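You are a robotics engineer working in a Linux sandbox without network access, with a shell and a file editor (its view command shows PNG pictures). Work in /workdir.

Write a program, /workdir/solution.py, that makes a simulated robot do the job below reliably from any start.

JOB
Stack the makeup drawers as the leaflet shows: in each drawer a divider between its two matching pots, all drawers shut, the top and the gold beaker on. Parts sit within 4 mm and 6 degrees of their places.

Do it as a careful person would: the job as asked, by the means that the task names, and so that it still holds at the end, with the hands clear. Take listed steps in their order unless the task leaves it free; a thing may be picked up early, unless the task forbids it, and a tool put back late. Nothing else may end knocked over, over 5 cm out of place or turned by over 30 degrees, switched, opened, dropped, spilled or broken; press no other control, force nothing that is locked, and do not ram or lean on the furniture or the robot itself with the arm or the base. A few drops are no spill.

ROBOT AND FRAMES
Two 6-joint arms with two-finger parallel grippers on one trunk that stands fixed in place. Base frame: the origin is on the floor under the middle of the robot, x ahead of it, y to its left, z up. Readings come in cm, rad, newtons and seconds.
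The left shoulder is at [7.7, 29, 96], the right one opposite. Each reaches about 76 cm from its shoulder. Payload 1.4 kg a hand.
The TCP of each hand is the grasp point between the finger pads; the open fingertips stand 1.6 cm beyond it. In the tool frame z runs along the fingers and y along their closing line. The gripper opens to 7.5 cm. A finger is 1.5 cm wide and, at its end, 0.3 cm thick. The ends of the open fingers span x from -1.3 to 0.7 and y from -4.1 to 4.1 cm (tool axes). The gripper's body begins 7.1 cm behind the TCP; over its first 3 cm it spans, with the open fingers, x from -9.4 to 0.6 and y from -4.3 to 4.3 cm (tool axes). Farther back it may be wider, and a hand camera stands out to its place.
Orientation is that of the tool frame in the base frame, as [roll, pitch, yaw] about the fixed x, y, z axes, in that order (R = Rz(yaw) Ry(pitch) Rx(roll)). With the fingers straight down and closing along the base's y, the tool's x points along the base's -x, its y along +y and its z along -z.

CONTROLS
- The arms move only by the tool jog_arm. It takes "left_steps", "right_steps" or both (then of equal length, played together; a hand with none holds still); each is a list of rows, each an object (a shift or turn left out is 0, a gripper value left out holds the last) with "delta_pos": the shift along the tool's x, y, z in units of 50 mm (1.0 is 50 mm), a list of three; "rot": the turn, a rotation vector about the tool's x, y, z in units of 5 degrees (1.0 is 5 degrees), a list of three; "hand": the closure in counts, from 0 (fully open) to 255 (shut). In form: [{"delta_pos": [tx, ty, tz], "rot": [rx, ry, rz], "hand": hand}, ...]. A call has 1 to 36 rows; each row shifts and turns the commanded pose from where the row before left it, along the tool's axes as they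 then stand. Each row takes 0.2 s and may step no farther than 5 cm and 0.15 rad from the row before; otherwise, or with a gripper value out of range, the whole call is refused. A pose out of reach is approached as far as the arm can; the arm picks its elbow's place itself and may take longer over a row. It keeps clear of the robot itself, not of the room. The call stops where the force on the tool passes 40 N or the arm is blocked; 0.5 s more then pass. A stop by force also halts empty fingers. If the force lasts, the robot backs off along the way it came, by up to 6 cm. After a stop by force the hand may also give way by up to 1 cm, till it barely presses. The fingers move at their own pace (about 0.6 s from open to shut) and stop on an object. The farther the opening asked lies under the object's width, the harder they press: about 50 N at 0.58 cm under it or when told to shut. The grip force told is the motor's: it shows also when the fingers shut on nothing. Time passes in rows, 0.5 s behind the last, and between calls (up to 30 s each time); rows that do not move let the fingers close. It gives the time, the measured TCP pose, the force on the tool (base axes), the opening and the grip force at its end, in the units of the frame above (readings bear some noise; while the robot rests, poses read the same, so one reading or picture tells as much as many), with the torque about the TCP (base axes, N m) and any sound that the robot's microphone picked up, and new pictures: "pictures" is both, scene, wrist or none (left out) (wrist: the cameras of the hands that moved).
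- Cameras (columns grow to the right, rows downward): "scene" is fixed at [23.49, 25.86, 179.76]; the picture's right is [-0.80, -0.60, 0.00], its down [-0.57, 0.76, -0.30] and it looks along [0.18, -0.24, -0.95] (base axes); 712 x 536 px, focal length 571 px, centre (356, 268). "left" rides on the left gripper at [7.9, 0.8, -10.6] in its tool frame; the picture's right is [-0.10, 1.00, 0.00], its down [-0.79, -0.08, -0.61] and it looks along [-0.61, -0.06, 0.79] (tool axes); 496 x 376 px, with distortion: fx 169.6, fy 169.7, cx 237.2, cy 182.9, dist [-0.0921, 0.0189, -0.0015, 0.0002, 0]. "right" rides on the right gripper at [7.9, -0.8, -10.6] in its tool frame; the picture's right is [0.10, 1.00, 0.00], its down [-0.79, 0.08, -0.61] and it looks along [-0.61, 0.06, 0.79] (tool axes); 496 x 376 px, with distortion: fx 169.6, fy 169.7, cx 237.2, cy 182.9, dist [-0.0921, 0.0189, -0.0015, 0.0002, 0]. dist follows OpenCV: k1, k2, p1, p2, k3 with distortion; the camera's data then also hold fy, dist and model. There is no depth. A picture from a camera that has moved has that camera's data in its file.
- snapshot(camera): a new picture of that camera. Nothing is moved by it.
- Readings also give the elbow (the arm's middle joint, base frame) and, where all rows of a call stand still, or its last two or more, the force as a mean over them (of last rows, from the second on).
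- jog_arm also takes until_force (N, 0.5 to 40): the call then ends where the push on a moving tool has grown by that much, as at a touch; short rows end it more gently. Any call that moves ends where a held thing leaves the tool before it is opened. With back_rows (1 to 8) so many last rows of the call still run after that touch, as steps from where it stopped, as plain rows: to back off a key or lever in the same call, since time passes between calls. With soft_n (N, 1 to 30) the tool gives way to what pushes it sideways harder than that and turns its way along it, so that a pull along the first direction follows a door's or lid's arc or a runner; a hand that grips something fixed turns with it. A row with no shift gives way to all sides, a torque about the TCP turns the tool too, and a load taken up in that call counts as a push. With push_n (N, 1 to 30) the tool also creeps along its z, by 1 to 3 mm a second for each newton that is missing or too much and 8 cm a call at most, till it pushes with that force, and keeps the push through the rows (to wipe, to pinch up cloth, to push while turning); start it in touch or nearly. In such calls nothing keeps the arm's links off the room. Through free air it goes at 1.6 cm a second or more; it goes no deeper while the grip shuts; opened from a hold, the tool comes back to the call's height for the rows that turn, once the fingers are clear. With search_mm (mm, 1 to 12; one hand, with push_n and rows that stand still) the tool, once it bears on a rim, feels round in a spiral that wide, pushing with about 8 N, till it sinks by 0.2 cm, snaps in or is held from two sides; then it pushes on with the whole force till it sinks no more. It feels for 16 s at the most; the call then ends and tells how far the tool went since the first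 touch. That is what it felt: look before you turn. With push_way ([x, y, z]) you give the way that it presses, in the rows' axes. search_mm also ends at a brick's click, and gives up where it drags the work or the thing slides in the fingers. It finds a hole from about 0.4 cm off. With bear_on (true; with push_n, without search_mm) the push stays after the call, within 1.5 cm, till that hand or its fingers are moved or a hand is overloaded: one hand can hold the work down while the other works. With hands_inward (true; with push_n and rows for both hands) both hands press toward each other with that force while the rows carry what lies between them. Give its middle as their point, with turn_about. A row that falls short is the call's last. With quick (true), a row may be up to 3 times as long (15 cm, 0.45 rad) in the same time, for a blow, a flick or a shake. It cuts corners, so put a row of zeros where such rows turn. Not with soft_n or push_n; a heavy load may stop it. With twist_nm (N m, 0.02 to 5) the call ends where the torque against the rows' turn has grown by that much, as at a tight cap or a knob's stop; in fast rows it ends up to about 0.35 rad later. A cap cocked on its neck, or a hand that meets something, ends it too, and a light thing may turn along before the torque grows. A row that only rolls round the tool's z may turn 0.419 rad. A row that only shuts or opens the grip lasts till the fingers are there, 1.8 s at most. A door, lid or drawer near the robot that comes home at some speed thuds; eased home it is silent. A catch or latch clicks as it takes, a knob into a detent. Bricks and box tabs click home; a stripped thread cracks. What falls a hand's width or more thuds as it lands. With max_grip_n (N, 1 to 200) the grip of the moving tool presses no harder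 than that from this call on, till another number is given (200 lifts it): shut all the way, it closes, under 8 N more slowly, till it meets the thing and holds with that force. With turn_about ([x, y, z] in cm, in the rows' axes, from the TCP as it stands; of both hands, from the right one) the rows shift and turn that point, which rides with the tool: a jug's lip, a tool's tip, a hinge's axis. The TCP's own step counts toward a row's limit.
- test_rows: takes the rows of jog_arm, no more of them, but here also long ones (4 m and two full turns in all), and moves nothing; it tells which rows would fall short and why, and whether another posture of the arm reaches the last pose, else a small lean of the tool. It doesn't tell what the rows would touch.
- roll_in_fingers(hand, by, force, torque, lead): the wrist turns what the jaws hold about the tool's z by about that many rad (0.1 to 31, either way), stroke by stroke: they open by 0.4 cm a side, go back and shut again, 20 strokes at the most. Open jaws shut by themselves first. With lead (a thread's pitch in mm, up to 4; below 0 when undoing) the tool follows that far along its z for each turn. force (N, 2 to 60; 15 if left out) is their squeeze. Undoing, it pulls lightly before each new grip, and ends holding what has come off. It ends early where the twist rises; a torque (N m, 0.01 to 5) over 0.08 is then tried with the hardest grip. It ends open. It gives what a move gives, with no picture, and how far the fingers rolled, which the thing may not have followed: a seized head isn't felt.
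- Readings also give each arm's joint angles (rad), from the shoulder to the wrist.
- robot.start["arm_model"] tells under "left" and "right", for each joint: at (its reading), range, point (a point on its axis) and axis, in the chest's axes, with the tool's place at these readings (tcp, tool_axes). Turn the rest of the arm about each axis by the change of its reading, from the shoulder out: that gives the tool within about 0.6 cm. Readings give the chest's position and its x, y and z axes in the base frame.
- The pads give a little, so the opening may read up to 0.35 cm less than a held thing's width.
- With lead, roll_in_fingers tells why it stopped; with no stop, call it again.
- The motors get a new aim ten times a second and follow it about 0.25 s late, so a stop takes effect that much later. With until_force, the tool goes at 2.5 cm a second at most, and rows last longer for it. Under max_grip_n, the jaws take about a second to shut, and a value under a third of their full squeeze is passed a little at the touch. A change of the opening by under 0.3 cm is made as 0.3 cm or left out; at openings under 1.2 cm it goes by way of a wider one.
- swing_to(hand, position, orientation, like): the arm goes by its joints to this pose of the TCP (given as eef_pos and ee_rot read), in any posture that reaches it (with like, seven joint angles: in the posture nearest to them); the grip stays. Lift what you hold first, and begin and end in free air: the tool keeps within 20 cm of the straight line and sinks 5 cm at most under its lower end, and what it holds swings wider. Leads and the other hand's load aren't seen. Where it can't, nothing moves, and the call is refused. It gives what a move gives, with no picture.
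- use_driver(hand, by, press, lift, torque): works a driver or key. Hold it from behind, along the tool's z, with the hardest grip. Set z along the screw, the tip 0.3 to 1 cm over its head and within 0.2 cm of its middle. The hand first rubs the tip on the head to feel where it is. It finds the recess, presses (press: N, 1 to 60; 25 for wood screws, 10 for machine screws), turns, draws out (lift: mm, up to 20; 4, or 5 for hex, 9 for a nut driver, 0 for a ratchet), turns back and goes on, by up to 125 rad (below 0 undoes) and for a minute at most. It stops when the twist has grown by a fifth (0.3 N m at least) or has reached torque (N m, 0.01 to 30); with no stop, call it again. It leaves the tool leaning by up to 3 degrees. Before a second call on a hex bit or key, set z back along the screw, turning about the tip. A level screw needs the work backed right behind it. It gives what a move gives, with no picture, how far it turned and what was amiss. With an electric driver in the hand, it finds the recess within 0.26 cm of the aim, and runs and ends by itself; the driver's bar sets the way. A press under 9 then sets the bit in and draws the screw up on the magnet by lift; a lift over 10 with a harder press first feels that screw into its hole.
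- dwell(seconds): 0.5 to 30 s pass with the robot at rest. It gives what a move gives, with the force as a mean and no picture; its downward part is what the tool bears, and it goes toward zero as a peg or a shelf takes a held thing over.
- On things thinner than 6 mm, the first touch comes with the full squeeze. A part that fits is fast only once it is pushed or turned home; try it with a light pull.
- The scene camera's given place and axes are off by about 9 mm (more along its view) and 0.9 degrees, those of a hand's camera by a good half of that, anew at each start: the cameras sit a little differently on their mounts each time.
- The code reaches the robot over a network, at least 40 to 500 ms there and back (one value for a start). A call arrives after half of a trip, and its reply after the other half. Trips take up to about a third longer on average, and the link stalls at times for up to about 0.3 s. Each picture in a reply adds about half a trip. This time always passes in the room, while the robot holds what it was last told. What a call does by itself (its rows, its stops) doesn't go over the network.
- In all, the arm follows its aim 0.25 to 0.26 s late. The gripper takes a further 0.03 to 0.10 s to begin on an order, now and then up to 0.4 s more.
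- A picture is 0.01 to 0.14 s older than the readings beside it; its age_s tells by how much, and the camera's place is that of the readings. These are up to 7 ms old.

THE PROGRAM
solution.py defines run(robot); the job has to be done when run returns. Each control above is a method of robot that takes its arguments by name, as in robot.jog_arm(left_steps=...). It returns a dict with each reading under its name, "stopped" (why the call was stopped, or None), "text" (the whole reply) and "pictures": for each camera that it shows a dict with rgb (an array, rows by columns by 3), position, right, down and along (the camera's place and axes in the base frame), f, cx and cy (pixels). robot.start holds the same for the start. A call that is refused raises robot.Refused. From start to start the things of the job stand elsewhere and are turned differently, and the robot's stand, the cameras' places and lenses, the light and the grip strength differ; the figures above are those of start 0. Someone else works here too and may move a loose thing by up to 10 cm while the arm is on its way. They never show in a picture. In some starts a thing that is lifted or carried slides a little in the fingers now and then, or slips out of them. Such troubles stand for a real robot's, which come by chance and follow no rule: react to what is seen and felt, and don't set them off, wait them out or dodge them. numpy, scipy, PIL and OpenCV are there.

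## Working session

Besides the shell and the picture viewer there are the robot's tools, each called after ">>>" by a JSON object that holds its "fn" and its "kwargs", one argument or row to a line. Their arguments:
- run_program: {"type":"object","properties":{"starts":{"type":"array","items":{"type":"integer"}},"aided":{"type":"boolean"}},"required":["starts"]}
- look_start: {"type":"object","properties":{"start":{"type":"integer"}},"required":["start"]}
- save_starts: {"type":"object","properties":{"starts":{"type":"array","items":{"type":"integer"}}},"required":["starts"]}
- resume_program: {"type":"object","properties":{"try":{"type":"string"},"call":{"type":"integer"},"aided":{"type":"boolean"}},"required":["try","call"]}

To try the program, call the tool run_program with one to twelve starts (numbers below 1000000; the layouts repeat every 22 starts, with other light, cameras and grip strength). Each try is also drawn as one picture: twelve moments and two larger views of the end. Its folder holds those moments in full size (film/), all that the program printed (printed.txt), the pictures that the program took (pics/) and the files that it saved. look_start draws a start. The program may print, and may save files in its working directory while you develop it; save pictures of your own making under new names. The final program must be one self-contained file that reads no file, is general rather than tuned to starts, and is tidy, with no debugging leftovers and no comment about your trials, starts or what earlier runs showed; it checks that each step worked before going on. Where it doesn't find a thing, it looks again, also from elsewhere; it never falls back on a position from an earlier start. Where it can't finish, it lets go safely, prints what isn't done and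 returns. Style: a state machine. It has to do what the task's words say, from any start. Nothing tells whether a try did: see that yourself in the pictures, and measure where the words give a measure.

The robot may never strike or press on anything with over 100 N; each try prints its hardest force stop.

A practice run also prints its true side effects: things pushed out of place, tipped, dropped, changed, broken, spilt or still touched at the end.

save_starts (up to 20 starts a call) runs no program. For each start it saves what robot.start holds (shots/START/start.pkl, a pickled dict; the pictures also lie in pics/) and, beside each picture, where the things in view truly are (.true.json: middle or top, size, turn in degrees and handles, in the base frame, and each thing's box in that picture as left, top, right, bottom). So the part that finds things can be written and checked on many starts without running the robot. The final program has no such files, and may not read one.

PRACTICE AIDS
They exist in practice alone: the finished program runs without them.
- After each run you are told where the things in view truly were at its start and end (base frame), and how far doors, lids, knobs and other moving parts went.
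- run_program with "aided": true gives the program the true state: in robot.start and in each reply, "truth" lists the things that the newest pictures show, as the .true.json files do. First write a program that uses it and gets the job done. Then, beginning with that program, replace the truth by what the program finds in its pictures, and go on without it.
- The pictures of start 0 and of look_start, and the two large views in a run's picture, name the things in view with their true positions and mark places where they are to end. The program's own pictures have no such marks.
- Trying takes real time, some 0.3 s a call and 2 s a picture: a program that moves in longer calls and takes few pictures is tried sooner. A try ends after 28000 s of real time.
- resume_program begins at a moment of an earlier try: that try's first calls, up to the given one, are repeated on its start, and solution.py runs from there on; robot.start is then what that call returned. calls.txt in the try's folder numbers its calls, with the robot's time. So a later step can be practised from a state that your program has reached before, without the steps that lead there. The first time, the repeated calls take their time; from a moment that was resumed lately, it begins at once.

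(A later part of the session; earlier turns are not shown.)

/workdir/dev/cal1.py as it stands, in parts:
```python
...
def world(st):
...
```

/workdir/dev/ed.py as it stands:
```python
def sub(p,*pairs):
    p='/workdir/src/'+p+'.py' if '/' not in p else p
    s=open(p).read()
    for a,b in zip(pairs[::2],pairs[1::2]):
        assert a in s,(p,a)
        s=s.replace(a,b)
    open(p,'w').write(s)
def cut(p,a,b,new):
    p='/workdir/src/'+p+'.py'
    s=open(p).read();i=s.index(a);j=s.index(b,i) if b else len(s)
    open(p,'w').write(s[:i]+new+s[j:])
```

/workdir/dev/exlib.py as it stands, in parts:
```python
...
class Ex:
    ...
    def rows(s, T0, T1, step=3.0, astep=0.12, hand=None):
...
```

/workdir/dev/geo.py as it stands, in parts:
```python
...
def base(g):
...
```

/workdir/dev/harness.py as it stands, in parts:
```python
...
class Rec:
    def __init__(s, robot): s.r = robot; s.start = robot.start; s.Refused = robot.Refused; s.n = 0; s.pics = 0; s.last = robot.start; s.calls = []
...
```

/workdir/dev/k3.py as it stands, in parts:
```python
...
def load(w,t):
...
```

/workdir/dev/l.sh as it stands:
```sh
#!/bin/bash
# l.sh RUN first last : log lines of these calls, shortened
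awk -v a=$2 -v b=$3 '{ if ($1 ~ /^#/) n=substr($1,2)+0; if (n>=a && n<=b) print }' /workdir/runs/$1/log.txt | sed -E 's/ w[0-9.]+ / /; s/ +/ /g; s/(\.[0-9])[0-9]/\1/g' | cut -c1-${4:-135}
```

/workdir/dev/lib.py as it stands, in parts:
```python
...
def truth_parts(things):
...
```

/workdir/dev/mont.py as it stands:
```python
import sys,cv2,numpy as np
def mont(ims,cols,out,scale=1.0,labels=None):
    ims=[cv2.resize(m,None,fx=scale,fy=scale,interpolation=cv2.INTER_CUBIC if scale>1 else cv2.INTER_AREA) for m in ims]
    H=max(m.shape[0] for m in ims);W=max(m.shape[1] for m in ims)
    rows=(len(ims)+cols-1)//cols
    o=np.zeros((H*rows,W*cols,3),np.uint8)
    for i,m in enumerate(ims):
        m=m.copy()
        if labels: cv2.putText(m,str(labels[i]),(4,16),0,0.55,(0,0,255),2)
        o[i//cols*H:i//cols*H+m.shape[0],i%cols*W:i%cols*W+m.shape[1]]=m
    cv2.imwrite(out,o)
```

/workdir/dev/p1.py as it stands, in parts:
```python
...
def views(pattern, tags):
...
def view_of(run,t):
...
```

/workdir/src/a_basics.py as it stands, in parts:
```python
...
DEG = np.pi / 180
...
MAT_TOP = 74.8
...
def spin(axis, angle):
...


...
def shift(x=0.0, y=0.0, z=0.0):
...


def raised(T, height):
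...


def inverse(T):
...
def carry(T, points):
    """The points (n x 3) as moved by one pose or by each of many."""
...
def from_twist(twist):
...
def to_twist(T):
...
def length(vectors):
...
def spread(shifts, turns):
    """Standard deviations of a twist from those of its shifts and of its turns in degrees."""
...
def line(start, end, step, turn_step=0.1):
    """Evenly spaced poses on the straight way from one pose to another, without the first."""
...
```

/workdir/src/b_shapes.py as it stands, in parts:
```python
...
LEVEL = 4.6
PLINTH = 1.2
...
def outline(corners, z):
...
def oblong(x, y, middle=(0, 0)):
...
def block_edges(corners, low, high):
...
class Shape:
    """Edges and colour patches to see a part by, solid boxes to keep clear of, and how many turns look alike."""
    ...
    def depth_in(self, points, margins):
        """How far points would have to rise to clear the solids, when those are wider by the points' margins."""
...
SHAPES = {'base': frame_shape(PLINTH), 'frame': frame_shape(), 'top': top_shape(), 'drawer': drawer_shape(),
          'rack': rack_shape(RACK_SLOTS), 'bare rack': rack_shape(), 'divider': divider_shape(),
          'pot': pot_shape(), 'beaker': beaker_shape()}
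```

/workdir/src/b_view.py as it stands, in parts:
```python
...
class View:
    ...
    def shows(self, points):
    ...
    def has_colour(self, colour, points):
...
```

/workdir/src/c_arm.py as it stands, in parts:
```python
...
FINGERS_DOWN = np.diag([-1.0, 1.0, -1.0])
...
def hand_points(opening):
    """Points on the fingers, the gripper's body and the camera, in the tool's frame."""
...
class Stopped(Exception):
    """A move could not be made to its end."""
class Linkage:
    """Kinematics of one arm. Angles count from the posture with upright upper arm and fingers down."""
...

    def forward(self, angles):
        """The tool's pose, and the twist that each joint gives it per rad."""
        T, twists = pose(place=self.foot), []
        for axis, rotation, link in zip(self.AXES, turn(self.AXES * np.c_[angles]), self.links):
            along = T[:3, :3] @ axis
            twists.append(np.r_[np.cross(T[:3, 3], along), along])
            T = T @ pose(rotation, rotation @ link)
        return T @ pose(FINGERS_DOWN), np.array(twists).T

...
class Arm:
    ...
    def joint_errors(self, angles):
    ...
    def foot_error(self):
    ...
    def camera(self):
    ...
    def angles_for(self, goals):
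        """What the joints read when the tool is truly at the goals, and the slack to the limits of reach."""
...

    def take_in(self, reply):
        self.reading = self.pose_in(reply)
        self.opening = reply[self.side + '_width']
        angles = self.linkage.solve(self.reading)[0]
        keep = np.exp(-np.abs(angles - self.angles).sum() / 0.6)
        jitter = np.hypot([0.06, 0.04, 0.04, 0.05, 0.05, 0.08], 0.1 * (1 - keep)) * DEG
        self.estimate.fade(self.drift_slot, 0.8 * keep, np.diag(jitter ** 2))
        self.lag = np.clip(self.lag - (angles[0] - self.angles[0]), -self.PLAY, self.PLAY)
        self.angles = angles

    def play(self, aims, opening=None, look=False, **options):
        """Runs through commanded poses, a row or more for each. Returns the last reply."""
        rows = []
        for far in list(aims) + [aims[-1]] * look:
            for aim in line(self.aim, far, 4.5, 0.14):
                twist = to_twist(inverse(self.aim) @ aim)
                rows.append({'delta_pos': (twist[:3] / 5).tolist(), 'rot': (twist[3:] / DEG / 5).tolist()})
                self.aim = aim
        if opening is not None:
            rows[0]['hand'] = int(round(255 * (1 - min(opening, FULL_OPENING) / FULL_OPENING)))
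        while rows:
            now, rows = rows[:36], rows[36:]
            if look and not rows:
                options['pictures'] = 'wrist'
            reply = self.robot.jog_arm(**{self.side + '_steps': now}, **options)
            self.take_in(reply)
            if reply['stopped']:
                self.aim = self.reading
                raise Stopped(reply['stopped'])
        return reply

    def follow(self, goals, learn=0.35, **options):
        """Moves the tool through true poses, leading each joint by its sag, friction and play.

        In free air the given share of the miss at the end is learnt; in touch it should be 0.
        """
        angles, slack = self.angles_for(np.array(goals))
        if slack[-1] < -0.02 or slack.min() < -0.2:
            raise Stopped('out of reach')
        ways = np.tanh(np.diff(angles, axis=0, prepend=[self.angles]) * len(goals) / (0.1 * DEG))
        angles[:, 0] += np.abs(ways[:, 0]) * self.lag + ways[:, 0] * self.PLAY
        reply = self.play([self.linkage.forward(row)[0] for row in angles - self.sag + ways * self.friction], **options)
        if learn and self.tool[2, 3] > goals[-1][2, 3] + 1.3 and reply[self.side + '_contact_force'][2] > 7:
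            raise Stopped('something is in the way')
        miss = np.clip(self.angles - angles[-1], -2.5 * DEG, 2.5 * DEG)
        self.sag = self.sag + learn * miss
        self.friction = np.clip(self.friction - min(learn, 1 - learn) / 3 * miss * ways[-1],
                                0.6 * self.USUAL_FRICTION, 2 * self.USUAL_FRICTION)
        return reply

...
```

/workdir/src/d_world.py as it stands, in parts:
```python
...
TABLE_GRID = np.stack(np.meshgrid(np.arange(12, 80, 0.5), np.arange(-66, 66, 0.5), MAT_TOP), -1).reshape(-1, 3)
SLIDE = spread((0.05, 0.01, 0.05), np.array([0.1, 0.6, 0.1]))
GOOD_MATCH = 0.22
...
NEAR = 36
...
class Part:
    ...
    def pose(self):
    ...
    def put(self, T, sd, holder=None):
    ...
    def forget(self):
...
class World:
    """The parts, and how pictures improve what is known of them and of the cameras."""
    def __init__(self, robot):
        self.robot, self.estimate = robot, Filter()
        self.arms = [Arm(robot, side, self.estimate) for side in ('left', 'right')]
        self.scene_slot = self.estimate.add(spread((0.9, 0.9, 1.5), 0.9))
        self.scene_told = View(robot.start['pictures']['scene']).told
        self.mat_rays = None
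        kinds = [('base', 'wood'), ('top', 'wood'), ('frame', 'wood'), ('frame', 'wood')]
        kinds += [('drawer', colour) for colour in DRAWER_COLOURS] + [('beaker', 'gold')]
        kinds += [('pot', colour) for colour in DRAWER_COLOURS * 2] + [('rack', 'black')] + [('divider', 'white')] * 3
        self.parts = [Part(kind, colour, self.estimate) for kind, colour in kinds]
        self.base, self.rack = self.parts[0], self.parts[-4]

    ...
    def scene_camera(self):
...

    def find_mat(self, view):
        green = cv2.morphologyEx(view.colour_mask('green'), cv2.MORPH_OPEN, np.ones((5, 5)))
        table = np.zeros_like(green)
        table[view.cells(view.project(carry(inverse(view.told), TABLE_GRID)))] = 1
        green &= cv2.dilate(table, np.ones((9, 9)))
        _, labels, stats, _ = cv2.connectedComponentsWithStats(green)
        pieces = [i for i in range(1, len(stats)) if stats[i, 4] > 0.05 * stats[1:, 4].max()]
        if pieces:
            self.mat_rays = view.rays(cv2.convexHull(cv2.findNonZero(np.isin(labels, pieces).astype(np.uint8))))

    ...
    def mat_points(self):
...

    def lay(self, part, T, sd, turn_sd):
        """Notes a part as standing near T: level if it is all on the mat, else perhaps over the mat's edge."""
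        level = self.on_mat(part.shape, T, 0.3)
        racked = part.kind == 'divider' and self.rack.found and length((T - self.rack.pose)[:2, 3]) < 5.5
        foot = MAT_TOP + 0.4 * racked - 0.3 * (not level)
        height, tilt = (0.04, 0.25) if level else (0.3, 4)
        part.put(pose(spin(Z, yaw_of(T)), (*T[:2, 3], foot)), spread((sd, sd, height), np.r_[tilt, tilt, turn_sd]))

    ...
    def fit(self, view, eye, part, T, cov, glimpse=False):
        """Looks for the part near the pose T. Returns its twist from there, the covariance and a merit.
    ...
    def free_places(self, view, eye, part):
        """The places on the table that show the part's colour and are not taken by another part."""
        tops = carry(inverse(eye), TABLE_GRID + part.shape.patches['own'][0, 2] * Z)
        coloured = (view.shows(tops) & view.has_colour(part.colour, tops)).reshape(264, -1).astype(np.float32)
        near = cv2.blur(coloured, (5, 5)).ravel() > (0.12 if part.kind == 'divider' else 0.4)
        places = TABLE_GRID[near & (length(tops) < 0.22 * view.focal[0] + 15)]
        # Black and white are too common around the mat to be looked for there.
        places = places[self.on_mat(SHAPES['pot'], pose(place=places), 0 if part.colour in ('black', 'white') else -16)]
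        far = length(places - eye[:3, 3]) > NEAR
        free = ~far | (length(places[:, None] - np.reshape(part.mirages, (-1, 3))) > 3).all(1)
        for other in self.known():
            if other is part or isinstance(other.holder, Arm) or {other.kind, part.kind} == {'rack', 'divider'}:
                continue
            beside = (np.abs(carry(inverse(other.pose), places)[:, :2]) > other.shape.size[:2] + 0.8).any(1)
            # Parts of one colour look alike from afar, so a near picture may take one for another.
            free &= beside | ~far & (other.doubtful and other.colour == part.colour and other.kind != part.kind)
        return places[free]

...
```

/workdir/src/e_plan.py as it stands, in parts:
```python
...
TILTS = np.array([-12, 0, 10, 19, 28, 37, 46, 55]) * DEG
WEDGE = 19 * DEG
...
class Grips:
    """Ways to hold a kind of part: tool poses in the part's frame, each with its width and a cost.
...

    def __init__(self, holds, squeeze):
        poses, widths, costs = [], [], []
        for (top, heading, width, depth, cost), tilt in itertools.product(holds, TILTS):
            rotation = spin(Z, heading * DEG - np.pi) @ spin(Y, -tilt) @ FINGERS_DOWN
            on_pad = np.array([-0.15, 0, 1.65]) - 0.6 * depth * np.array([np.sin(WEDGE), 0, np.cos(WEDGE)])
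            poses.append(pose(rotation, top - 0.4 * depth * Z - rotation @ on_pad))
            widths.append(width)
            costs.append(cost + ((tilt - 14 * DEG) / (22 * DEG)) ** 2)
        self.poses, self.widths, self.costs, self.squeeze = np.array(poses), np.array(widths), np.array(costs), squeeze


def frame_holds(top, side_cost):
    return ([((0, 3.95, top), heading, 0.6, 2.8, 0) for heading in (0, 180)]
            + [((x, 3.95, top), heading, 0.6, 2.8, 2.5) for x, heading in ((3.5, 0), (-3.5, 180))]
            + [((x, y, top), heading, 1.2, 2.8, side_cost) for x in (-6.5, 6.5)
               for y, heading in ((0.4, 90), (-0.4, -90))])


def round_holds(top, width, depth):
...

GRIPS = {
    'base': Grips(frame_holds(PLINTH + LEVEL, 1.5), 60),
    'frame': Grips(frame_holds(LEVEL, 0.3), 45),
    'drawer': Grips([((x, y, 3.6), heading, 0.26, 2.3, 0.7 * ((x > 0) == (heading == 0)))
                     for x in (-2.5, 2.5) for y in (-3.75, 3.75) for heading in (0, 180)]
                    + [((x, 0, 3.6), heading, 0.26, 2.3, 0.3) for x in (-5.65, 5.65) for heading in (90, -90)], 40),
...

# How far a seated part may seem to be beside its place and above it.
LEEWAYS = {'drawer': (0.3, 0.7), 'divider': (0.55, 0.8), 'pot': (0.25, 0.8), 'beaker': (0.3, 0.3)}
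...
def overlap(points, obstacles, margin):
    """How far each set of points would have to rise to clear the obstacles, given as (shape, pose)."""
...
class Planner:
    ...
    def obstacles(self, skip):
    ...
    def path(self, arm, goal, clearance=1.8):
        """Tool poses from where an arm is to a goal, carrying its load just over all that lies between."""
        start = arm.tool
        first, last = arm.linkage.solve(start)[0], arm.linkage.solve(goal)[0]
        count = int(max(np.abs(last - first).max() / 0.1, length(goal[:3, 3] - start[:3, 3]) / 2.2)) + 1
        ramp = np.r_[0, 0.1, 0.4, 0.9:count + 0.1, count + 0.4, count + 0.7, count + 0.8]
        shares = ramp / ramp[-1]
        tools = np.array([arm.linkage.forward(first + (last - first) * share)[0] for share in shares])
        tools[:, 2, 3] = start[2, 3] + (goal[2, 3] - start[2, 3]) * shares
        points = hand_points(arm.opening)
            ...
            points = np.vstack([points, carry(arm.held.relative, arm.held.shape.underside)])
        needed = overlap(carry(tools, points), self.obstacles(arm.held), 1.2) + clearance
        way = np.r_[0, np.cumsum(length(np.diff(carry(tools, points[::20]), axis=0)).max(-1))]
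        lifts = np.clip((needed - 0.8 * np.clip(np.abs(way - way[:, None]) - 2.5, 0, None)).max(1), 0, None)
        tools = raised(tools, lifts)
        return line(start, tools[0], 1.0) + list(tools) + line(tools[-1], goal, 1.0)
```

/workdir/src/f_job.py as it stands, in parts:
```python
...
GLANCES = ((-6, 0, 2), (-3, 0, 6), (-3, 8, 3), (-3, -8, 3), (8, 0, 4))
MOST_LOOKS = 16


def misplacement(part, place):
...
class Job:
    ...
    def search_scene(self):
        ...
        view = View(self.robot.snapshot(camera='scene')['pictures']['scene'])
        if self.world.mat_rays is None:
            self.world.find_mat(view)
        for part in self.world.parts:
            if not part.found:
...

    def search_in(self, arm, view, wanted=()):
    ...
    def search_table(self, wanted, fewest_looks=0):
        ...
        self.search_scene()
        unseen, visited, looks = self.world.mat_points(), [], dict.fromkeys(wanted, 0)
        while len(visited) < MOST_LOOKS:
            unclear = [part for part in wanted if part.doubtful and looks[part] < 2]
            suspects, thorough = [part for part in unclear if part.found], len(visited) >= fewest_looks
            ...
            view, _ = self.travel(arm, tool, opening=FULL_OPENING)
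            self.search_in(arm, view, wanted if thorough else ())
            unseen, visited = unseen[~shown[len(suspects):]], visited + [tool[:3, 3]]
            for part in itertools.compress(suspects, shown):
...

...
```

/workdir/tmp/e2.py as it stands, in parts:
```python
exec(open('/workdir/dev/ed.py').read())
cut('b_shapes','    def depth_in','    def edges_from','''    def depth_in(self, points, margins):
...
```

```bash
cd /workdir && python - <<'E'
import pickle,re
exec(open('/workdir/dev/lib.py').read())
P=lambda r:pose(Rotation.from_euler('xyz',r['left_ee_rot']).as_matrix(),r['left_eef_pos'])
D=lambda row:from_twist(np.r_[np.array(row['delta_pos'])*5,np.array(row['rot'])*5*DEG])
for run,a,b in (('016_start120',105,108),('016_start120',111,114),('015_start120',106,109),('015_start131',92,97)):
  C={n:(k,r) for n,name,k,r in pickle.load(open(f'runs/{run}/trace.pkl','rb'))[1]}
  for extra in (-1,0,1,2):
    T=P(C[a][1]);o=[]
    for n in range(a+1,b+1):
        k,r=C[n];key=[v for x,v in r.items() if 'out of reach' in x];rows=k['left_steps'];m=int(re.match(r'row (\d+)',key[0]).group(1))+extra if key else len(rows)
        for row in rows[:m]: T=T@D(row)
        if extra==0 and key: o.append(key[0][:40])
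    e=to_twist(inverse(T)@P(r));print(run,a,extra,(P(r)[:3,3]-T[:3,3]).round(1),(length(e[3:])/DEG).round(1),o)
E
```

```text
016_start120 105 -1 [-0.1  0.1  0.5] 1.8 []
016_start120 105 0 [-1.7  3.3 -1.3] 13.0 ['row 9 (row 9: joint 4 at its end (1 is a', 'row 19 (row 19: joint 4 at its end (1 is']
016_start120 105 1 [-2.6  6.8 -3.5] 25.7 []
016_start120 105 2 [-2.7 10.5 -4.9] 38.4 []
016_start120 111 -1 [1.  0.5 0.2] 3.9 []
016_start120 111 0 [-0.5 -0.2 -0.8] 3.1 ['row 21 (row 21: joint 4 at its end (1 is']
016_start120 111 1 [-2.5 -0.8 -1.6] 9.5 []
016_start120 111 2 [-3.6 -1.1 -2. ] 12.8 []
015_start120 106 -1 [ 0.3 -1.1  0.9] 5.3 []
015_start120 106 0 [-1.3  2.2 -0.8] 7.8 ['row 9 (row 9: joint 4 at its end (1 is a', 'row 17 (row 17: joint 4 at its end (1 is']
015_start120 106 1 [-2.1  5.9 -2.3] 20.9 []
015_start120 106 2 [-2.2  9.9 -4.6] 33.9 []
015_start131 92 -1 [-0.1 -0.1  0.4] 0.6 []
015_start131 92 0 [-0.1 -0.1  1. ] 0.7 ['row 5 (row 5: the arm would meet the rob']
015_start131 92 1 [-0.  -0.1  1.6] 0.7 []
015_start131 92 2 [-0.  -0.1  1.6] 0.7 []
```

```bash
cd /workdir && python - <<'E'
exec(open('/workdir/dev/ed.py').read())
cut('d_world','    def find_mat(self, view):','    def lay(self',
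'''    def mat(self):
        """The pose and the size of as much of the mat as has been seen."""
        eye = self.scene_camera()[0]
        rays = self.mat_rays @ eye[:3, :3].T
        rim = eye[:2, 3] + rays[:, :2] * (MAT_TOP - eye[2, 3]) / rays[:, 2:]
        middle, size, angle = cv2.minAreaRect(rim.astype(np.float32)) if len(rim) else ((45, 0), (0, 0), 0)
        quarters = round(angle / 90)
        return pose(spin(Z, (angle - 90 * quarters) * DEG), (*middle, 0)), np.roll(size, quarters)

    def find_mat(self, view, eye, reach=np.inf):
        """Adds to the mat's outline while that is too small. It is kept as rays of the scene camera."""
        if (self.mat()[1] > 0.97 * MAT_SIZE).all():
            return
        local = carry(inverse(eye), TABLE_GRID)
        green = view.shows(local) & view.has_colour('green', local) & (length(local) < reach)
        green = cv2.morphologyEx(green.reshape(GRID_SHAPE).astype(np.uint8), cv2.MORPH_OPEN, np.ones((3, 3)))
        _, labels, stats, _ = cv2.connectedComponentsWithStats(green)
        pieces = [i for i in range(1, len(stats)) if stats[i, 4] > max(0.05 * stats[1:, 4].max(), 200)]
        points = TABLE_GRID[np.isin(labels, pieces).ravel() & self.near_mat(TABLE_GRID, 3)]
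        if len(points):
            rim = points[cv2.convexHull(points[:, :2].astype(np.float32), returnPoints=False).ravel()]
            self.mat_rays = np.vstack([self.mat_rays, carry(inverse(self.scene_camera()[0]), rim)])

    def on_mat(self, shape, T, margin):
        """Whether the whole foot of a shape stands on the mat, for one pose or for each of many."""
        mat, size = self.mat()
        return (np.abs(carry(inverse(mat) @ T, shape.foot)[..., :2]) < size / 2 - margin).all((-1, -2))

    def near_mat(self, points, margin):
        """Which points lie within a margin of the mat, or of where the unseen rest of it may be."""
        mat, size = self.mat()
        return (np.abs(carry(inverse(mat), points)[:, :2]) < np.maximum(size, MAT_SIZE) - size / 2 + margin).all(1)

''')
sub('d_world',"SLIDE = spread(","GRID_SHAPE = (264, 136)\nMAT_SIZE = np.array([34, 88])\nARM_REACH = 70\nSLIDE = spread(",
"self.mat_rays = None","self.mat_rays = np.zeros((0, 3))",
"tops)).reshape(264, -1).astype(np.float32)\n        near = cv2.blur(coloured, (5, 5)).ravel() > (0.12 if part.kind == 'divider' else 0.4)\n        places = TABLE_GRID[near & (length(tops) < 0.22 * view.focal[0] + 15)]",
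"tops)).reshape(GRID_SHAPE).astype(np.float32)\n        near = cv2.blur(coloured, (5, 5)).ravel() > (0.12 if part.kind == 'divider' else 0.4)\n        places = TABLE_GRID[near & (length(tops) < 0.22 * view.focal[0] + 15)]\n        places = places[np.min([length((places - arm.linkage.foot)[:, :2]) for arm in self.arms], 0) < ARM_REACH]",
"places = places[self.on_mat(SHAPES['pot'], pose(place=places), 0 if part.colour in ('black', 'white') else -16)]",
"places = places[self.near_mat(places, -2 if part.colour in ('black', 'white') else 14)]")
sub('f_job',"""        if self.world.mat_rays is None:
            self.world.find_mat(view)
""","""        self.world.find_mat(view, self.world.scene_camera()[0])
""",
"unseen, visited, looks = self.world.mat_points(), [], dict.fromkeys(wanted, 0)\n        while len(visited) < MOST_LOOKS:\n",
"unseen, visited, looks = SURVEY_POINTS, [], dict.fromkeys(wanted, 0)\n        while len(visited) < MOST_LOOKS:\n            unseen = unseen[self.world.near_mat(unseen, 4)]\n",
"            self.search_in(arm, view, wanted if thorough else ())\n","            self.world.find_mat(view, arm.camera()[0], NEAR)\n            self.search_in(arm, view, wanted if thorough else ())\n",
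"MOST_LOOKS = 16\n","MOST_LOOKS = 16\nSURVEY_POINTS = TABLE_GRID.reshape(*GRID_SHAPE, 3)[::10, ::10].reshape(-1, 3)\n")
sub('c_arm',"    def forward(self, angles):","""    def within_limits(self, angles, margin):
        return np.clip(angles, self.limits[:, 0] + margin + 0.12 * np.eye(6)[2], self.limits[:, 1] - margin)

    def forward(self, angles):""",
"    def take_in(self, reply):",'''    def nearest(self, goals):
        """The tool poses that the arm comes to where it is sent to the goals, with its joints inside their ranges."""
        angles = self.linkage.within_limits(self.angles_for(goals)[0], 0.03)
        return self.foot_error() @ [self.linkage.forward(row)[0] for row in angles + self.joint_errors(angles)]

    def take_in(self, reply):''',
"""                raise Stopped(reply['stopped'])
""","""                raise Stopped(reply['stopped'])
            if 'out of reach' in reply['text']:
                self.aim = self.linkage.forward(self.angles - self.sag)[0]
                raise Stopped('a row fell short')
""",
"        reply = self.play([self.linkage.forward(row)[0] for row in angles - self.sag + ways * self.friction], **options)\n",
"        leads = self.linkage.within_limits(angles - self.sag + ways * self.friction, 0.01)\n        reply = self.play([self.linkage.forward(row)[0] for row in leads], **options)\n")
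cut('e_plan',"        needed = overlap(carry(tools, points)","        return line(start, tools[0]",
"""        way = np.r_[0, np.cumsum(length(np.diff(carry(tools, points[::20]), axis=0)).max(-1))]
        slopes = 0.8 * np.clip(np.abs(way - way[:, None]) - 2.5, 0, None)
        for _ in range(2):
            needed = overlap(carry(tools, points), self.obstacles(arm.held), 1.2) + clearance
            tools = arm.nearest(raised(tools, np.clip((needed - slopes).max(1), 0, None)))
""")
E
python - <<'E'
exec(open('/workdir/dev/lib.py').read())
s=pickle.load(open('/workdir/shots/0/start.pkl','rb'));print(np.degrees(Linkage(s,'left').limits).round())
for k,g in GRIPS.items():
    if k in('pot','beaker'): continue
    for m in (0.0,0.3):
        bad=[]
        for i,(T,w) in enumerate(zip(g.poses,g.widths)):
            P=np.vstack([carry(T@shift(x=dx),hand_points(w+0.3)) for dx in (-m,0,m)])
            if SHAPES[k].depth_in(P,0.03).max()>0: bad.append((i//len(TILTS),int(round(TILTS[i%len(TILTS)]/DEG))))
        print(k,m,len(g.poses),bad)
E
```

```text
[[-173.  148.]
 [ -88.  118.]
 [ -88.   85.]
 [-178.   -2.]
 [ -88.   88.]
 [-118.  118.]]
base 0.0 64 [(2, 37), (2, 46), (2, 55), (3, 37), (3, 46), (3, 55), (4, 55), (6, 55)]
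base 0.3 64 [(2, 37), (2, 46), (2, 55), (3, 37), (3, 46), (3, 55), (4, 46), (4, 55), (6, 46), (6, 55)]
frame 0.0 64 [(2, 37), (2, 46), (2, 55), (3, 37), (3, 46), (3, 55), (4, 55), (6, 55)]
frame 0.3 64 [(2, 37), (2, 46), (2, 55), (3, 37), (3, 46), (3, 55), (4, 46), (4, 55), (6, 46), (6, 55)]
drawer 0.0 96 [(0, 46), (0, 55), (2, 46), (2, 55), (5, 46), (5, 55), (7, 46), (7, 55)]
drawer 0.3 96 [(0, 28), (0, 37), (0, 46), (0, 55), (1, -12), (1, 46), (1, 55), (2, 28), (2, 37), (2, 46), (2, 55), (3, -12), (3, 46), (3, 55), (4, -12), (4, 46), (4, 55), (5, 28), (5, 37), (5, 46), (5, 55), (6, -12), (6, 46), (6, 55), (7, 28), (7, 37), (7, 46), (7, 55), (8, 55), (9, 55), (10, 55), (11, 55)]
top 0.0 32 []
top 0.3 32 []
divider 0.0 16 []
divider 0.3 16 []
```

```bash
cd /workdir && python - <<'E'
exec(open('/workdir/dev/ed.py').read())
cut('e_plan',"    def __init__(self, holds, squeeze):","def frame_holds",
'''    def __init__(self, kind, holds, squeeze):
        grips = []
        for (top, heading, width, depth, cost), tilt in itertools.product(holds, TILTS):
            rotation = spin(Z, heading * DEG - np.pi) @ spin(Y, -tilt) @ FINGERS_DOWN
            on_pad = np.array([-0.15, 0, 1.65]) - 0.6 * depth * np.array([np.sin(WEDGE), 0, np.cos(WEDGE)])
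            tool = pose(rotation, top - 0.4 * depth * Z - rotation @ on_pad)
            if SHAPES[kind].depth_in(carry(tool, hand_points(width + 0.6)), 0.22).max() < 0:
                grips.append((tool, width, cost + ((tilt - 14 * DEG) / (22 * DEG)) ** 2))
        self.poses, self.widths, self.costs = map(np.array, zip(*grips))
        self.squeeze = squeeze


''')
cut('e_plan',"GRIPS = {","# How far a seated",
'''GRIPS = {kind: Grips(kind, holds, squeeze) for kind, squeeze, holds in (
    ('base', 60, frame_holds(PLINTH + LEVEL, 1.5)),
    ('frame', 45, frame_holds(LEVEL, 0.3)),
    ('drawer', 40, [((x, y, 3.6), heading, 0.26, 2.3, 0.7 * ((x > 0) == (heading == 0)))
                    for x in (-2.7, 2.7) for y in (-3.75, 3.75) for heading in (0, 180)]
     + [((x, 0, 3.6), heading, 0.26, 2.3, 0.3) for x in (-5.65, 5.65) for heading in (90, -90)]),
    ('top', 40, [((0, 0, 3.8), heading, 0.55, 1.8, 0) for heading in (90, -90)]
     + [((0, 0, 3.8), heading, 5.9, 1.8, 7) for heading in (0, 180)]),
    ('divider', 40, [((0, 0, 3.1), heading, 0.4, 1.6, cost) for heading, cost in ((90, 2.5), (-90, 0))]),
    ('pot', 25, round_holds(2.7, 3.8, 1.6)),
    ('beaker', 20, round_holds(7.0, 4.3, 2.5)))}

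''')
E
python - <<'E'
exec(open('/workdir/dev/lib.py').read())
print({k:len(g.poses) for k,g in GRIPS.items()})
E
cat dev/t5.py dev/t6.py dev/stat.py
```

```text
{'base': 56, 'frame': 56, 'drawer': 84, 'top': 32, 'divider': 16, 'pot': 192, 'beaker': 192}
exec(open('/workdir/dev/lib.py').read())
for st in map(int,sys.argv[1:]):
    L=pickle.load(open(f'/workdir/runs/008_start{st}/log.pkl','rb'));r=dict(L)['scene'];tp=truth_parts(r['truth'])
    class R: start=L[0][1]
    w=World(R);A={a.side:a for a in w.arms};v=View(r['pictures']['scene']);w.find_mat(v);t0=time.time()
    for p in w.parts: w.search(v,w.scene_camera,p)
    s=f"{st} miss {[p.kind[:3] for p in w.parts if not p.found]}"
    for h,r in L[1:3]: a=A[h];a.take_in(r);w.find_fingers(a,r)
    for h,r in L[4:]:
        a=A[h];a.take_in(r);v=w.hand_view(a,r);m=w.observe(v,a.camera)
        for p,x in m.items():
            if x is not None and x<GOOD_MATCH: p.rest=None;s+=f' -{p.kind[:3]}'
        for p in w.parts:
            if not p.found and w.search(v,a.camera,p): s+=f' +{p.kind[:3]}'
        if h=='right': s+=' | '+' '.join(f'{p.kind[:2]}{x*100:.0f}' for p,x in m.items() if x is not None and p.kind in('rack','divider'))
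    e=versus(w,tp);print(s,'END',[p.kind[:3] for p in w.parts if not p.found],' '.join(f'{p.kind[:2]}{length(x[:2])*10:.0f}/{x[2]*10:.0f}/{x[3]:.0f}' for p,x in e.items() if length(x[:3])>.25 or abs(x[3])>2))
from lib import *
def fake(st):
    s=pickle.load(open(f'../shots/{st}/start.pkl','rb'))
    class R: start=s
    w=World(R);v=View(s['pictures']['scene']);w.find_mat(v);d={}
    for c in ['scene','left','right']:
        for t in json.load(open(f'../shots/{st}/pics/000_{c}.true.json'))['things']: d[tuple(t['centre'])]=t
    tp=truth_parts(d.values());col=dict(face='yellow',eye='blue',lip='pink');dv=[T for k,n,T,t in tp if k=='divider']
    for k,n,T,t in tp:
        p=next(p for p in w.parts if p.kind==k and not p.found and (k!='pot' or p.colour==col[n.split()[0]]));w.lay(p,T,.1,.1)
    if len(dv)==3:
        M=sorted(dv,key=lambda T:T[1,3])[1];w.lay(w.rack,M,.1,.1);w.rack.shape=SHAPES['bare rack'];[w.lay(p,p.pose,.1,.1) for p in w.parts[-3:]];w.lay(w.parts[7],M@shift(18,-11),.1,.1)
    return w
if __name__=='__main__':
  for st in map(int,sys.argv[1:]) if sys.argv[1:] else range(22):
    w=fake(st)
    if len(w.known())<len(w.parts): print(st,'missing',[p.name for p in w.parts if not p.found]);continue
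    steps=leaflet();t0=time.time();P=Planner(w,steps)
    if not P.choose_site(): print(st,'NO SITE');continue
    t1=time.time();out=[];used=[]
    for s in steps:
        for k in range(3):
            t=P.transfer(s,[p for p in w.parts if p.name==s.name and p not in used])
            if t is None: out.append(s.kind[:2]+'FAIL');t=Transfer(0,w.arms[0],next(p for p in w.parts if p.name==s.name and p not in used),0,0);break
            out.append(f"{s.kind[:2]}{t.arm.side[0].upper()}{tilt_of(t.grip@pose(FINGERS_DOWN))/DEG:.0f}:{t.cost:.0f}"+('' if t.spot is None else f'>{t.part.pose[:2,3].round()}{t.spot[:2,3].round()}'))
            if t.spot is None: break
            t.part.put(t.spot,np.zeros(6))
        s.part=t.part;t.part.seated=True;used.append(t.part);t.part.put(P.goal(s),np.zeros(6),w.base if s.support else None)
    print(st,f'{t1-t0:.0f}s {time.time()-t1:.0f}s',P.site[:2,3],round(yaw_of(P.site)/DEG),' '.join(o for o in out if 'FAIL' in o or '>' in o or int(o.split(':')[1])>5))
# estimate and truth around each release / miss
import sys,glob,re,numpy as np
np.set_printoptions(precision=1,suppress=True,linewidth=200)
R={}
for f in sorted(sum([glob.glob(f'/workdir/runs/{a}/log.txt') for a in sys.argv[1:]],[])):
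    prev=None
    for l in open(f):
        w=l.split()
        if not w: continue
        if w[0]=='APPROACH': kind=w[2];grip=np.array(re.search(r'grip \[(.*?)\]',l)[1].split(),float);spot='spot None' not in l
        m=re.search(r'P@g (\S+) (\S+) (\S+)/(\S+) (\S+) (\S+)',l)
        if not m or spot: continue
        e=np.array(m.groups(),float);t=re.search(r'TRUE (\S+) (\S+) (\S+)',l);t=np.array(t.groups(),float) if t else np.full(3,np.nan)
        if w[1] in('release','back_ou') and prev is not None: R.setdefault((kind,w[1]),[]).append((prev[0],e,t,grip,prev[1],f.split('/')[-2][-3:]+w[0]))
        prev=e,t
if __name__=='__main__':
  for (k,s),a in sorted(R.items()):
    if k=='base': continue
    p,e,t,g=[np.array([x[i] for x in a]) for i in range(4)]
    if s=='release':
        print(k,len(a),'z before',np.percentile(p[:,2],[0,50,90,100]),'z after',np.percentile(e[:,2],[0,50,90,100]),'tilt after',np.percentile(np.hypot(e[:,3],e[:,4]),[50,90,100]),'true xy',np.nanpercentile(np.hypot(*t[:,:2].T),[50,90,100]) if k!='beaker' else '', 'est-true',np.nanmean(e[:,:3]-t,0) if k!='beaker' else '',np.nanstd(e[:,:3]-t,0) if k!='beaker' else '')
    else:
        for x in a: print('   miss',k,x[5],x[0],x[4])
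```

```bash
cd /workdir/dev && nproc && sed -i 's/w.find_mat(v)/w.find_mat(v,v.told)/' t6.py t5.py && (time (seq 0 21 | OMP_NUM_THREADS=1 xargs -P 4 -n 3 python t6.py | sort -n | cut -c1-200)) 2>&1 | tail -30; python stat.py '014*' '015*' | grep -v miss
```

```text
2
0 9s 6s [42. -2.] -90 
1 9s 7s [46.5 -4. ] -90 
2 10s 8s [42.  0.] -105 baR28:7>[57. -2.][48. -2.]
3 8s 8s [51. 18.] -165 diR28:26>[56. -6.][46.  2.]
4 11s 7s [43.5 -2. ] -105 
5 9s 7s [42. -2.] -90 baL37:8>[61. -0.][53. -2.]
6 9s 7s [45. -2.] -105 baR37:9>[61. -3.][48. -2.]
7 13s 6s [30. -6.] -90 
8 10s 8s [39. -2.] -90 baL46:8>[58. -5.][53. -2.]
9 9s 6s [45. -2.] -105 
10 10s 8s [ 43.5 -10. ] -165 frL55:8 drL19:7>[52.  7.][53.  8.]
11 9s 7s [39.  8.] -105 
12 8s 7s [45. -6.] -90 frL46:11>[68. 11.][48. 12.]
13 8s 5s [46.5 -2. ] -105 
14 6s 4s [46.5 -2. ] -105 
15 9s 6s [46.5 -8. ] -75 toL55:7
16 7s 5s [40.5 -2. ] 0 frR55:6
17 7s 4s [45. -6.] -90 
18 11s 6s [39. -6.] -90 
19 8s 3s [42. -2.] -90 
20 6s 3s [45. -2.] -165 
21 10s 6s [45. -2.] -90 

real	1m32.456s
user	2m59.409s
sys	0m2.502s
beaker 16 z before [-1.1 -0.3  0.2  3.5] z after [-1.2 -0.5 -0.1  1.6] tilt after [0.4 0.7 4.3] true xy  est-true  
divider 51 z before [-1.3  0.2  1.1  2.4] z after [-1.2  0.2  1.7  2.2] tilt after [0.4 0.8 1.1] true xy [0.2 1.  1.4] est-true [ 0.   0.3 -0.3] [0.4 0.8 0.8]
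drawer 52 z before [-3.6  1.1  1.8  2.3] z after [-3.6  1.4  3.3  4.2] tilt after [0.5 1.2 2.8] true xy [0.9 1.4 1.7] est-true [-0.2 -0.2  1.2] [0.9 0.6 1.3]
frame 35 z before [-0.5  0.4  0.9  1.4] z after [-1.   0.4  0.8  1.3] tilt after [0.3 0.6 1.4] true xy [0.  1.  1.4] est-true [ 0.1 -0.4  0.3] [0.5 0.8 0.4]
pot 102 z before [-0.8  0.4  1.3  2.4] z after [-0.8  0.3  0.9  1.3] tilt after [0.5 0.8 1.3] true xy [1.6 2.7 4.2] est-true [ 0.3 -0.2 -0.4] [0.6 1.2 0.5]
top 16 z before [0.3 0.6 1.  1.2] z after [-0.5  0.3  0.6  0.8] tilt after [0.2 0.3 0.3] true xy [1.  1.4 1.4] est-true [ 0.  -0.2  0.2] [0.5 0.5 0.4]
```

```bash
cd /workdir && cat > dev/pots.py <<'E'
exec(open('/workdir/dev/lib.py').read())
H=dict(base=3.3,frame=2.7,top=1.9,drawer=1.8,divider=1.55,pot=1.35,beaker=3.5)
rows=[]
for run in sorted(sum([glob.glob('/workdir/runs/'+a) for a in sys.argv[1:]],[])):
    TR=pickle.load(open(run+'/trace.pkl','rb'))[0]
    for i,t in enumerate(TR):
        if t['tag']!='release' or not t['truth']: continue
        held=[j for j,p in enumerate(TR[i-1]['parts']) if p[3]]
        if not held or TR[i-1]['parts'][held[0]][0]!='pot': continue
        tp=truth_parts(t['truth']);P=t['parts'][held[0]][2]
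        if P[2,3]<76: continue
        D=min([p[2] for p in t['parts'] if p[0]=='drawer'],key=lambda T:length(T[:3,3]-P[:3,3]))
        B=[p[2] for p in t['parts'] if p[0]=='base'][0];Bt=[T for k,n,T,_ in tp if k=='base']
        if not Bt: continue
        Bt=Bt[0];G=Bt@inverse(B)
        near=lambda k,T:min([x[2] for x in tp if x[0]==k],key=lambda U:length(U[:3,3]-(G@T)[:3,3]))
        Pt,Dt=near('pot',P),near('drawer',D);e=(inverse(B)@t['eye'])[:3,3]-(inverse(B)@P)[:3,3]
        r=np.r_[(inverse(D)@P)[:2,3]*10,(inverse(Dt)@Pt)[:2,3]*10,((inverse(B)@D)[:2,3]-(inverse(Bt)@Dt)[:2,3])*10,((inverse(B)@P)[:2,3]-(inverse(Bt)@Pt)[:2,3])*10,e[:2],(inverse(Bt)@Dt)[1,3]*10+3.2]
        r[0]-=28.8*np.sign(r[0]);r[2]-=28.8*np.sign(r[2]);rows.append(r)
        if abs(r[3])>2.2 or abs(r[2])>2.2: print(run[-7:],t['n'],'est',r[:2].round(1),'true',r[2:4].round(1),'drawer err',r[4:6].round(1),'pot err',r[6:8].round(1),'cam',r[8:10].round(),'dr out',r[10].round(1))
R=np.array(rows);print(len(R),'mean',R.mean(0).round(2),'\nsd',R.std(0).round(2));print(np.corrcoef(np.c_[R[:,1]-R[:,3],R[:,5],R[:,7],R[:,8:11]].T)[:3].round(2))
E
python dev/pots.py '014*' '015*'
```

```text
tart118 110 est [-1.   1.4] true [-2.3  1. ] drawer err [-0.5 -0.9] pot err [ 0.8 -0.7] cam [11.  1.] dr out 0.8
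tart118 221 est [-0.9  0.9] true [-1.6  2.2] drawer err [0.7 1.1] pot err [ 1.3 -0.6] cam [14.  0.] dr out 0.8
tart122 138 est [0.8 1. ] true [0.2 3. ] drawer err [-0.5  2. ] pot err [0.1 0. ] cam [12.  1.] dr out 0.2
tart123 80 est [-0.3  1.6] true [-0.5  3.6] drawer err [0.1 2.3] pot err [ 0.3 -0.1] cam [11.  1.] dr out -1.2
tart123 208 est [1.1 1.1] true [1.  2.7] drawer err [-0.1  1.7] pot err [0.  0.1] cam [12.  1.] dr out 1.0
tart124 194 est [-1.7  0.3] true [-3.2  0.5] drawer err [-0.2 -0.5] pot err [ 1.3 -0.4] cam [13.  0.] dr out -1.2
tart111 68 est [-0.1  0.7] true [-0.   2.5] drawer err [-0.4  1.7] pot err [-0.5 -0.3] cam [10.  1.] dr out -0.8
tart128 77 est [ 1.7 -1.7] true [ 2.2 -3. ] drawer err [-0.1 -0.7] pot err [-0.7  0.6] cam [11.  0.] dr out 0.2
tart131 76 est [-0.9  2. ] true [-1.1  4.1] drawer err [0.3 1.9] pot err [ 0.5 -0.1] cam [11.  1.] dr out -0.2
tart131 150 est [1.2 1.6] true [0.6 2.7] drawer err [0.2 0.9] pot err [ 0.8 -0.1] cam [13.  1.] dr out 1.3
tart132 103 est [0.7 0.1] true [-0.   2.5] drawer err [0.2 2. ] pot err [ 0.9 -0.5] cam [10.  1.] dr out -0.8
tart132 117 est [-0.5  0.7] true [-1.6  2.5] drawer err [0.  1.8] pot err [1.1 0.1] cam [12.  1.] dr out -0.8
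tart132 184 est [-0.4  0.6] true [-0.6  2.5] drawer err [0.8 1.5] pot err [ 1.  -0.2] cam [10.  1.] dr out 1.2
tart132 259 est [1.6 0.3] true [2.6 1.9] drawer err [0.8 2.1] pot err [-0.1  0.5] cam [12.  2.] dr out 0.2
tart135 60 est [0.2 0.2] true [0.7 2.4] drawer err [0. 2.] pot err [-0.5 -0.2] cam [12. -1.] dr out -0.8
tart135 120 est [0.  0.5] true [1.2 2.6] drawer err [-0.4  3.1] pot err [-1.7  1. ] cam [12. -2.] dr out -1.5
tart135 135 est [-0.6  0.5] true [0.2 2.6] drawer err [-0.2  2.4] pot err [-1.1  0.4] cam [13. -1.] dr out -1.5
102 mean [ 0.14  0.12 -0.16  0.33 -0.18  0.26  0.13  0.05  9.77  0.44  0.35] 
sd [0.76 0.75 1.07 1.42 0.46 1.19 0.64 0.46 5.46 0.77 0.87]
[[ 1.   -0.92  0.11 -0.13 -0.06  0.55]
 [-0.92  1.    0.24  0.26  0.07 -0.54]
 [ 0.11  0.24  1.    0.36  0.02 -0.02]]
```

```bash
cd /workdir && dev/l.sh 015_start135 92 121 120 | grep -v "approac\|grasp"; python dev/show.py '015_start135' 116 120 120,40,380,260 z3
```

```text
 #92 enter l Fz-0 off0.1 P@g 0.1 -3.1 28.1/-0.1 0.1 0.2 TRUE -0.2 -1.5 27.5 0 t0 | dr*46 fr23
 #93 seat l Fz3 off0.5 P@g 0.1 -2.7 1.6/0.3 -0.1 -0.3 TRUE -0.1 -1.5 0.5 -1 t1 | fr49 dr*47
 #94 slide_s l Fz-0 off0.2 P@g 0.4 -0.6 1.4/-0.1 -0.2 -0.0 TRUE 0.5 0.6 0.5 0 t0 | fr53 dr*46
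 #96 release l Fz-3 off-0.4 P@g 1.2 -0.3 3.9/0.3 -0.6 -0.2 TRUE -0.2 1.3 0.5 0 t0 | fr51 dr*53
APPROACH white divider at 7 cm left at [54.4 0.3 75.1] yaw -90 grip [ 0. -0.7 2.9 ] tilt 28 cost 0.5 spot None
 #101 lift l Fz-1 off-0.7 P@g 98.5 122.2 -30.9/-1.0 0.1 44.7 hand -3.0 -0.2 -2.6/-0.1 -0.2 -0.3 TRUE 98.4 120.4 -29.3 44
 #102 bring l Fz-1 off0.2 P@g -0.1 0.7 59.7/0.1 0.5 0.3 hand -3.0 -0.2 -2.6/-0.2 -0.1 -0.4 TRUE 0.8 -3.1 60.7 0 t1 | dr4
 #103 line_up l Fz-2 off0.3 P@g -0.0 -1.2 42.2/-3.7 -0.2 0.1 TRUE 0.8 -4.5 43.7 -1 t4 | dr41 di*56 ba29
 #104 enter l Fz1 off0.4 P@g -0.1 -0.4 21.3/0.1 0.2 0.3 TRUE 0.7 -0.2 22.7 -0 t1 | dr58
 #105 seat l Fz1 off0.6 P@g 0.1 -0.5 -0.1/0.0 0.1 0.2 TRUE 0.7 -0.2 1.7 -0 t1 | dr61
 #107 release l Fz-1 off-0.5 P@g -0.1 -0.5 -0.8/-0.1 0.1 -0.1 TRUE 0.7 -0.2 0.7 -0 t0 | dr54 di*53
APPROACH blue pot at 7 cm left at [ 38.3 -12.7 74.7] yaw 136 grip [0.6 0. 2.6] tilt 19 cost 0.5 spot None
 #112 lift l Fz-3 off-0.9 P@g 332.2 102.3 -34.7/0.0 -0.4 -88.7 hand -1.2 -0.2 -1.7/0.3 -0.6 -0.0 TRUE 330.7 105.8 -33.3 
 #113 bring l Fz1 off-0.2 P@g 3.2 -1.6 64.3/0.2 0.4 0.2 hand -1.2 -0.2 -1.6/0.4 -0.8 -0.1 TRUE 4.8 -0.9 66.7 134 t0 | dr
 #114 line_up l Fz1 off0.4 P@g 1.9 -0.0 39.6/-0.0 -0.2 0.3 TRUE 2.6 1.2 41.7 134 t0 | dr43 po*61
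 #115 line_up l Fz1 off0.2 P@g -0.1 -0.4 38.1/-0.1 -0.0 0.0 TRUE 1.2 1.2 40.7 134 t0 | dr43 po*59
 #116 enter l Fz0 off0.0 P@g 0.5 -1.0 17.1/0.1 -0.0 0.3 TRUE 1.9 0.5 19.7 134 t0 | dr36 po*54
 #117 seat l Fz-1 off0.0 P@g 0.2 -0.6 1.2/-0.1 -0.3 -0.0 TRUE 1.2 1.2 3.7 134 t0 | dr44 po*68
 #118 seat l Fz0 off0.1 P@g -0.4 0.7 -0.8/-0.0 -0.0 0.0 TRUE 1.2 2.6 1.7 134 t0 | dr42 po*52
 #120 release l Fz1 off-0.2 P@g 0.0 0.5 -0.8/-0.0 -0.5 0.0 TRUE 1.2 2.6 0.7 134 t0 | dr47 po*61
APPROACH blue pot at 7 cm left at [44.6 2.4 74.7] yaw 140 grip [0.6 0. 2.6] tilt 19 cost 0.4 spot None
```

View /workdir/tmp/s.png

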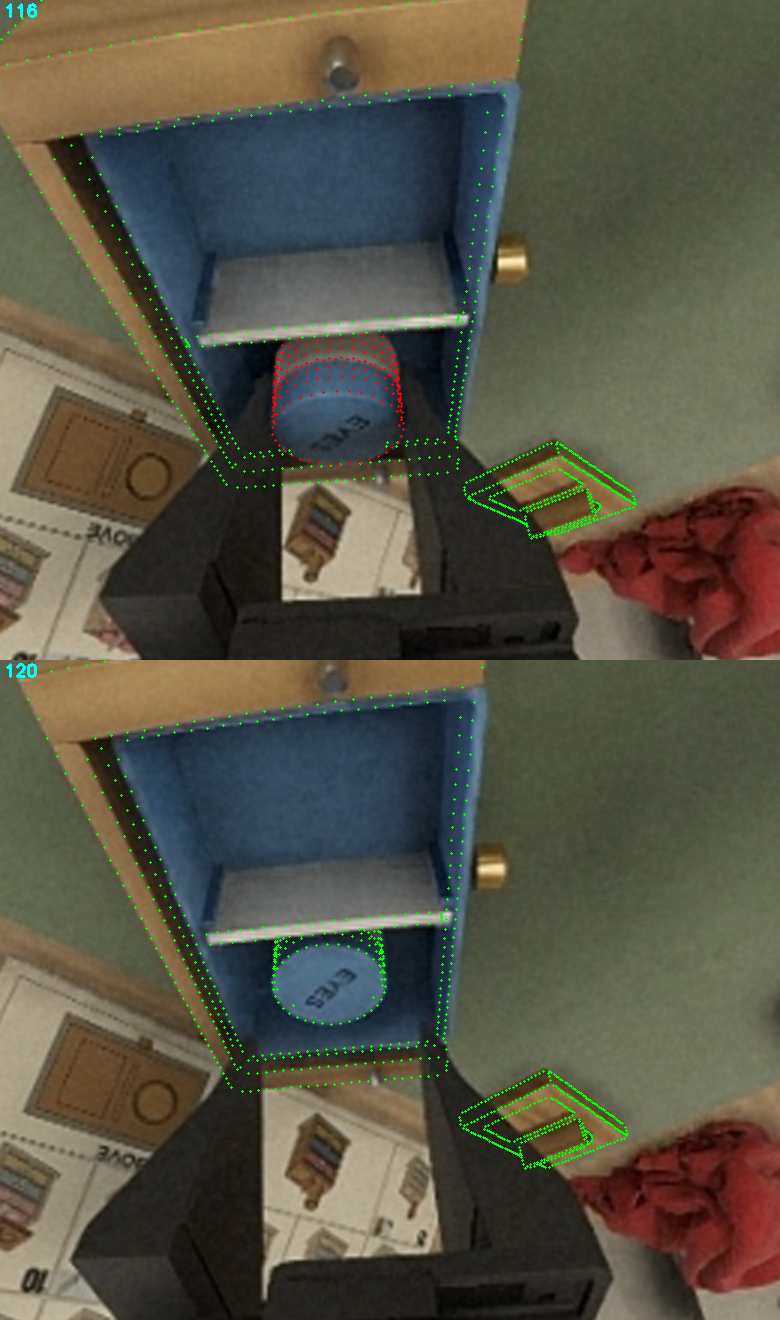

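```bash
cd /workdir && cat dev/k3.py | head -12; cat > dev/dr1.py <<'E'
exec(open('/workdir/dev/p1.py').read().split("if __name__")[0])
s=pickle.load(open('/workdir/shots/0/start.pkl','rb'))
class R: start=s
w=World(R)
def load(w,t):
    for p in w.parts: p.forget()
    out=[]
    for k,c,T,h in t['parts']:
        p=next(p for p in w.parts if p.kind==k and p.colour==c and not p.found);p.put(T,np.zeros(6));p.shape=SHAPES[k.replace('rack','bare rack')];out.append(p)
    return out
def variant(inner):
    x, y, z, wall = 5.78, 3.885, 3.48, 0.265
    e=block_edges(oblong(x, y), 0, z)+(outline(oblong(x - wall, y - wall), z) if inner else [])
    return Shape(e,SHAPES['drawer'].solids,SHAPES['drawer'].patches)
V={'both':variant(1),'outer':variant(0)};res={}
n=0
for run,t in views(sys.argv[1],('line_up','enter','seat','release')):
    if not t['truth']: continue
    n+=1
    if n%int(sys.argv[2]): continue
    P=load(w,t);B=w.base.pose;tp=truth_parts(t['truth']);Bt=[T for k,_,T,_ in tp if k=='base']
    ds=[p for p,q in zip(P,t['parts']) if p.kind=='drawer' and not q[3] and length((p.pose-B)[:2,3])<2]
    held=[q[0] for q in t['parts'] if q[3]]
    if not ds or not Bt or not held or held[0] not in('pot','divider'): continue
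    d=max(ds,key=lambda p:p.pose[2,3]);Dt=min([T for k,_,T,_ in tp if k=='drawer'],key=lambda U:length((inverse(Bt[0])@U-inverse(B)@d.pose)[:3,3]))
    yt=(inverse(Bt[0])@Dt)[1,3];v=view_of(run,t);z=(inverse(B)@d.pose)[2,3];res.setdefault('was',[]).append((inverse(B)@d.pose)[1,3]-yt)
    for name,S in V.items():
        for sd in (.06,.12,.2):
            for y0 in (-.32,yt+.2,yt-.2):
                d.shape=S;T=B@shift(0,y0,z);r=w.fit(v,t['eye'],d,T,np.diag(spread((.05,sd,.04),.25)**2),True)
                if r: res.setdefault((name,sd,'nom' if y0==-.32 else 'off'),[]).append((inverse(B)@T@from_twist(r[0]))[1,3]-yt)
for k,e in res.items(): e=np.array(e)*10;print(k,len(e),'mean %.2f sd %.2f >1.5mm %.2f'%(e.mean(),e.std(),(abs(e)>1.5).mean()))
E
time python dev/dr1.py '015*' 4
```

```text
exec(open('/workdir/dev/lib.py').read())
class R: start=pickle.load(open('/workdir/shots/0/start.pkl','rb'))
w=World(R);res={}
def load(w,t):
    for p in w.parts: p.forget()
    for k,c,T,h in t['parts']:
        p=next(p for p in w.parts if (p.kind,p.colour)==(k,c) and not p.found);p.put(T,np.zeros(6))
if __name__=='__main__':
  for run in sorted(glob.glob('/workdir/runs/01[12]*')):
    TR=pickle.load(open(run+'/trace.pkl','rb'))[0]
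    for t in TR:
        if not t['truth'] or t['tag'] not in('survey','approach'): continue
was 97 mean 0.46 sd 1.07 >1.5mm 0.23
('both', 0.06, 'nom') 93 mean -0.18 sd 0.67 >1.5mm 0.03
('both', 0.06, 'off') 172 mean 0.44 sd 1.62 >1.5mm 0.55
('both', 0.12, 'nom') 90 mean 0.43 sd 1.04 >1.5mm 0.21
('both', 0.12, 'off') 180 mean 0.47 sd 1.10 >1.5mm 0.23
('both', 0.2, 'nom') 89 mean 0.65 sd 1.11 >1.5mm 0.29
('both', 0.2, 'off') 179 mean 0.54 sd 1.16 >1.5mm 0.25
('outer', 0.06, 'nom') 84 mean -0.06 sd 0.95 >1.5mm 0.14
('outer', 0.06, 'off') 154 mean 0.45 sd 1.66 >1.5mm 0.55
('outer', 0.12, 'nom') 75 mean 1.38 sd 1.17 >1.5mm 0.56
('outer', 0.12, 'off') 150 mean 1.23 sd 1.31 >1.5mm 0.52
('outer', 0.2, 'nom') 75 mean 1.67 sd 1.27 >1.5mm 0.68
('outer', 0.2, 'off') 149 mean 1.55 sd 1.22 >1.5mm 0.62
real	0m40.873s
user	0m40.355s
sys	0m0.665s
```

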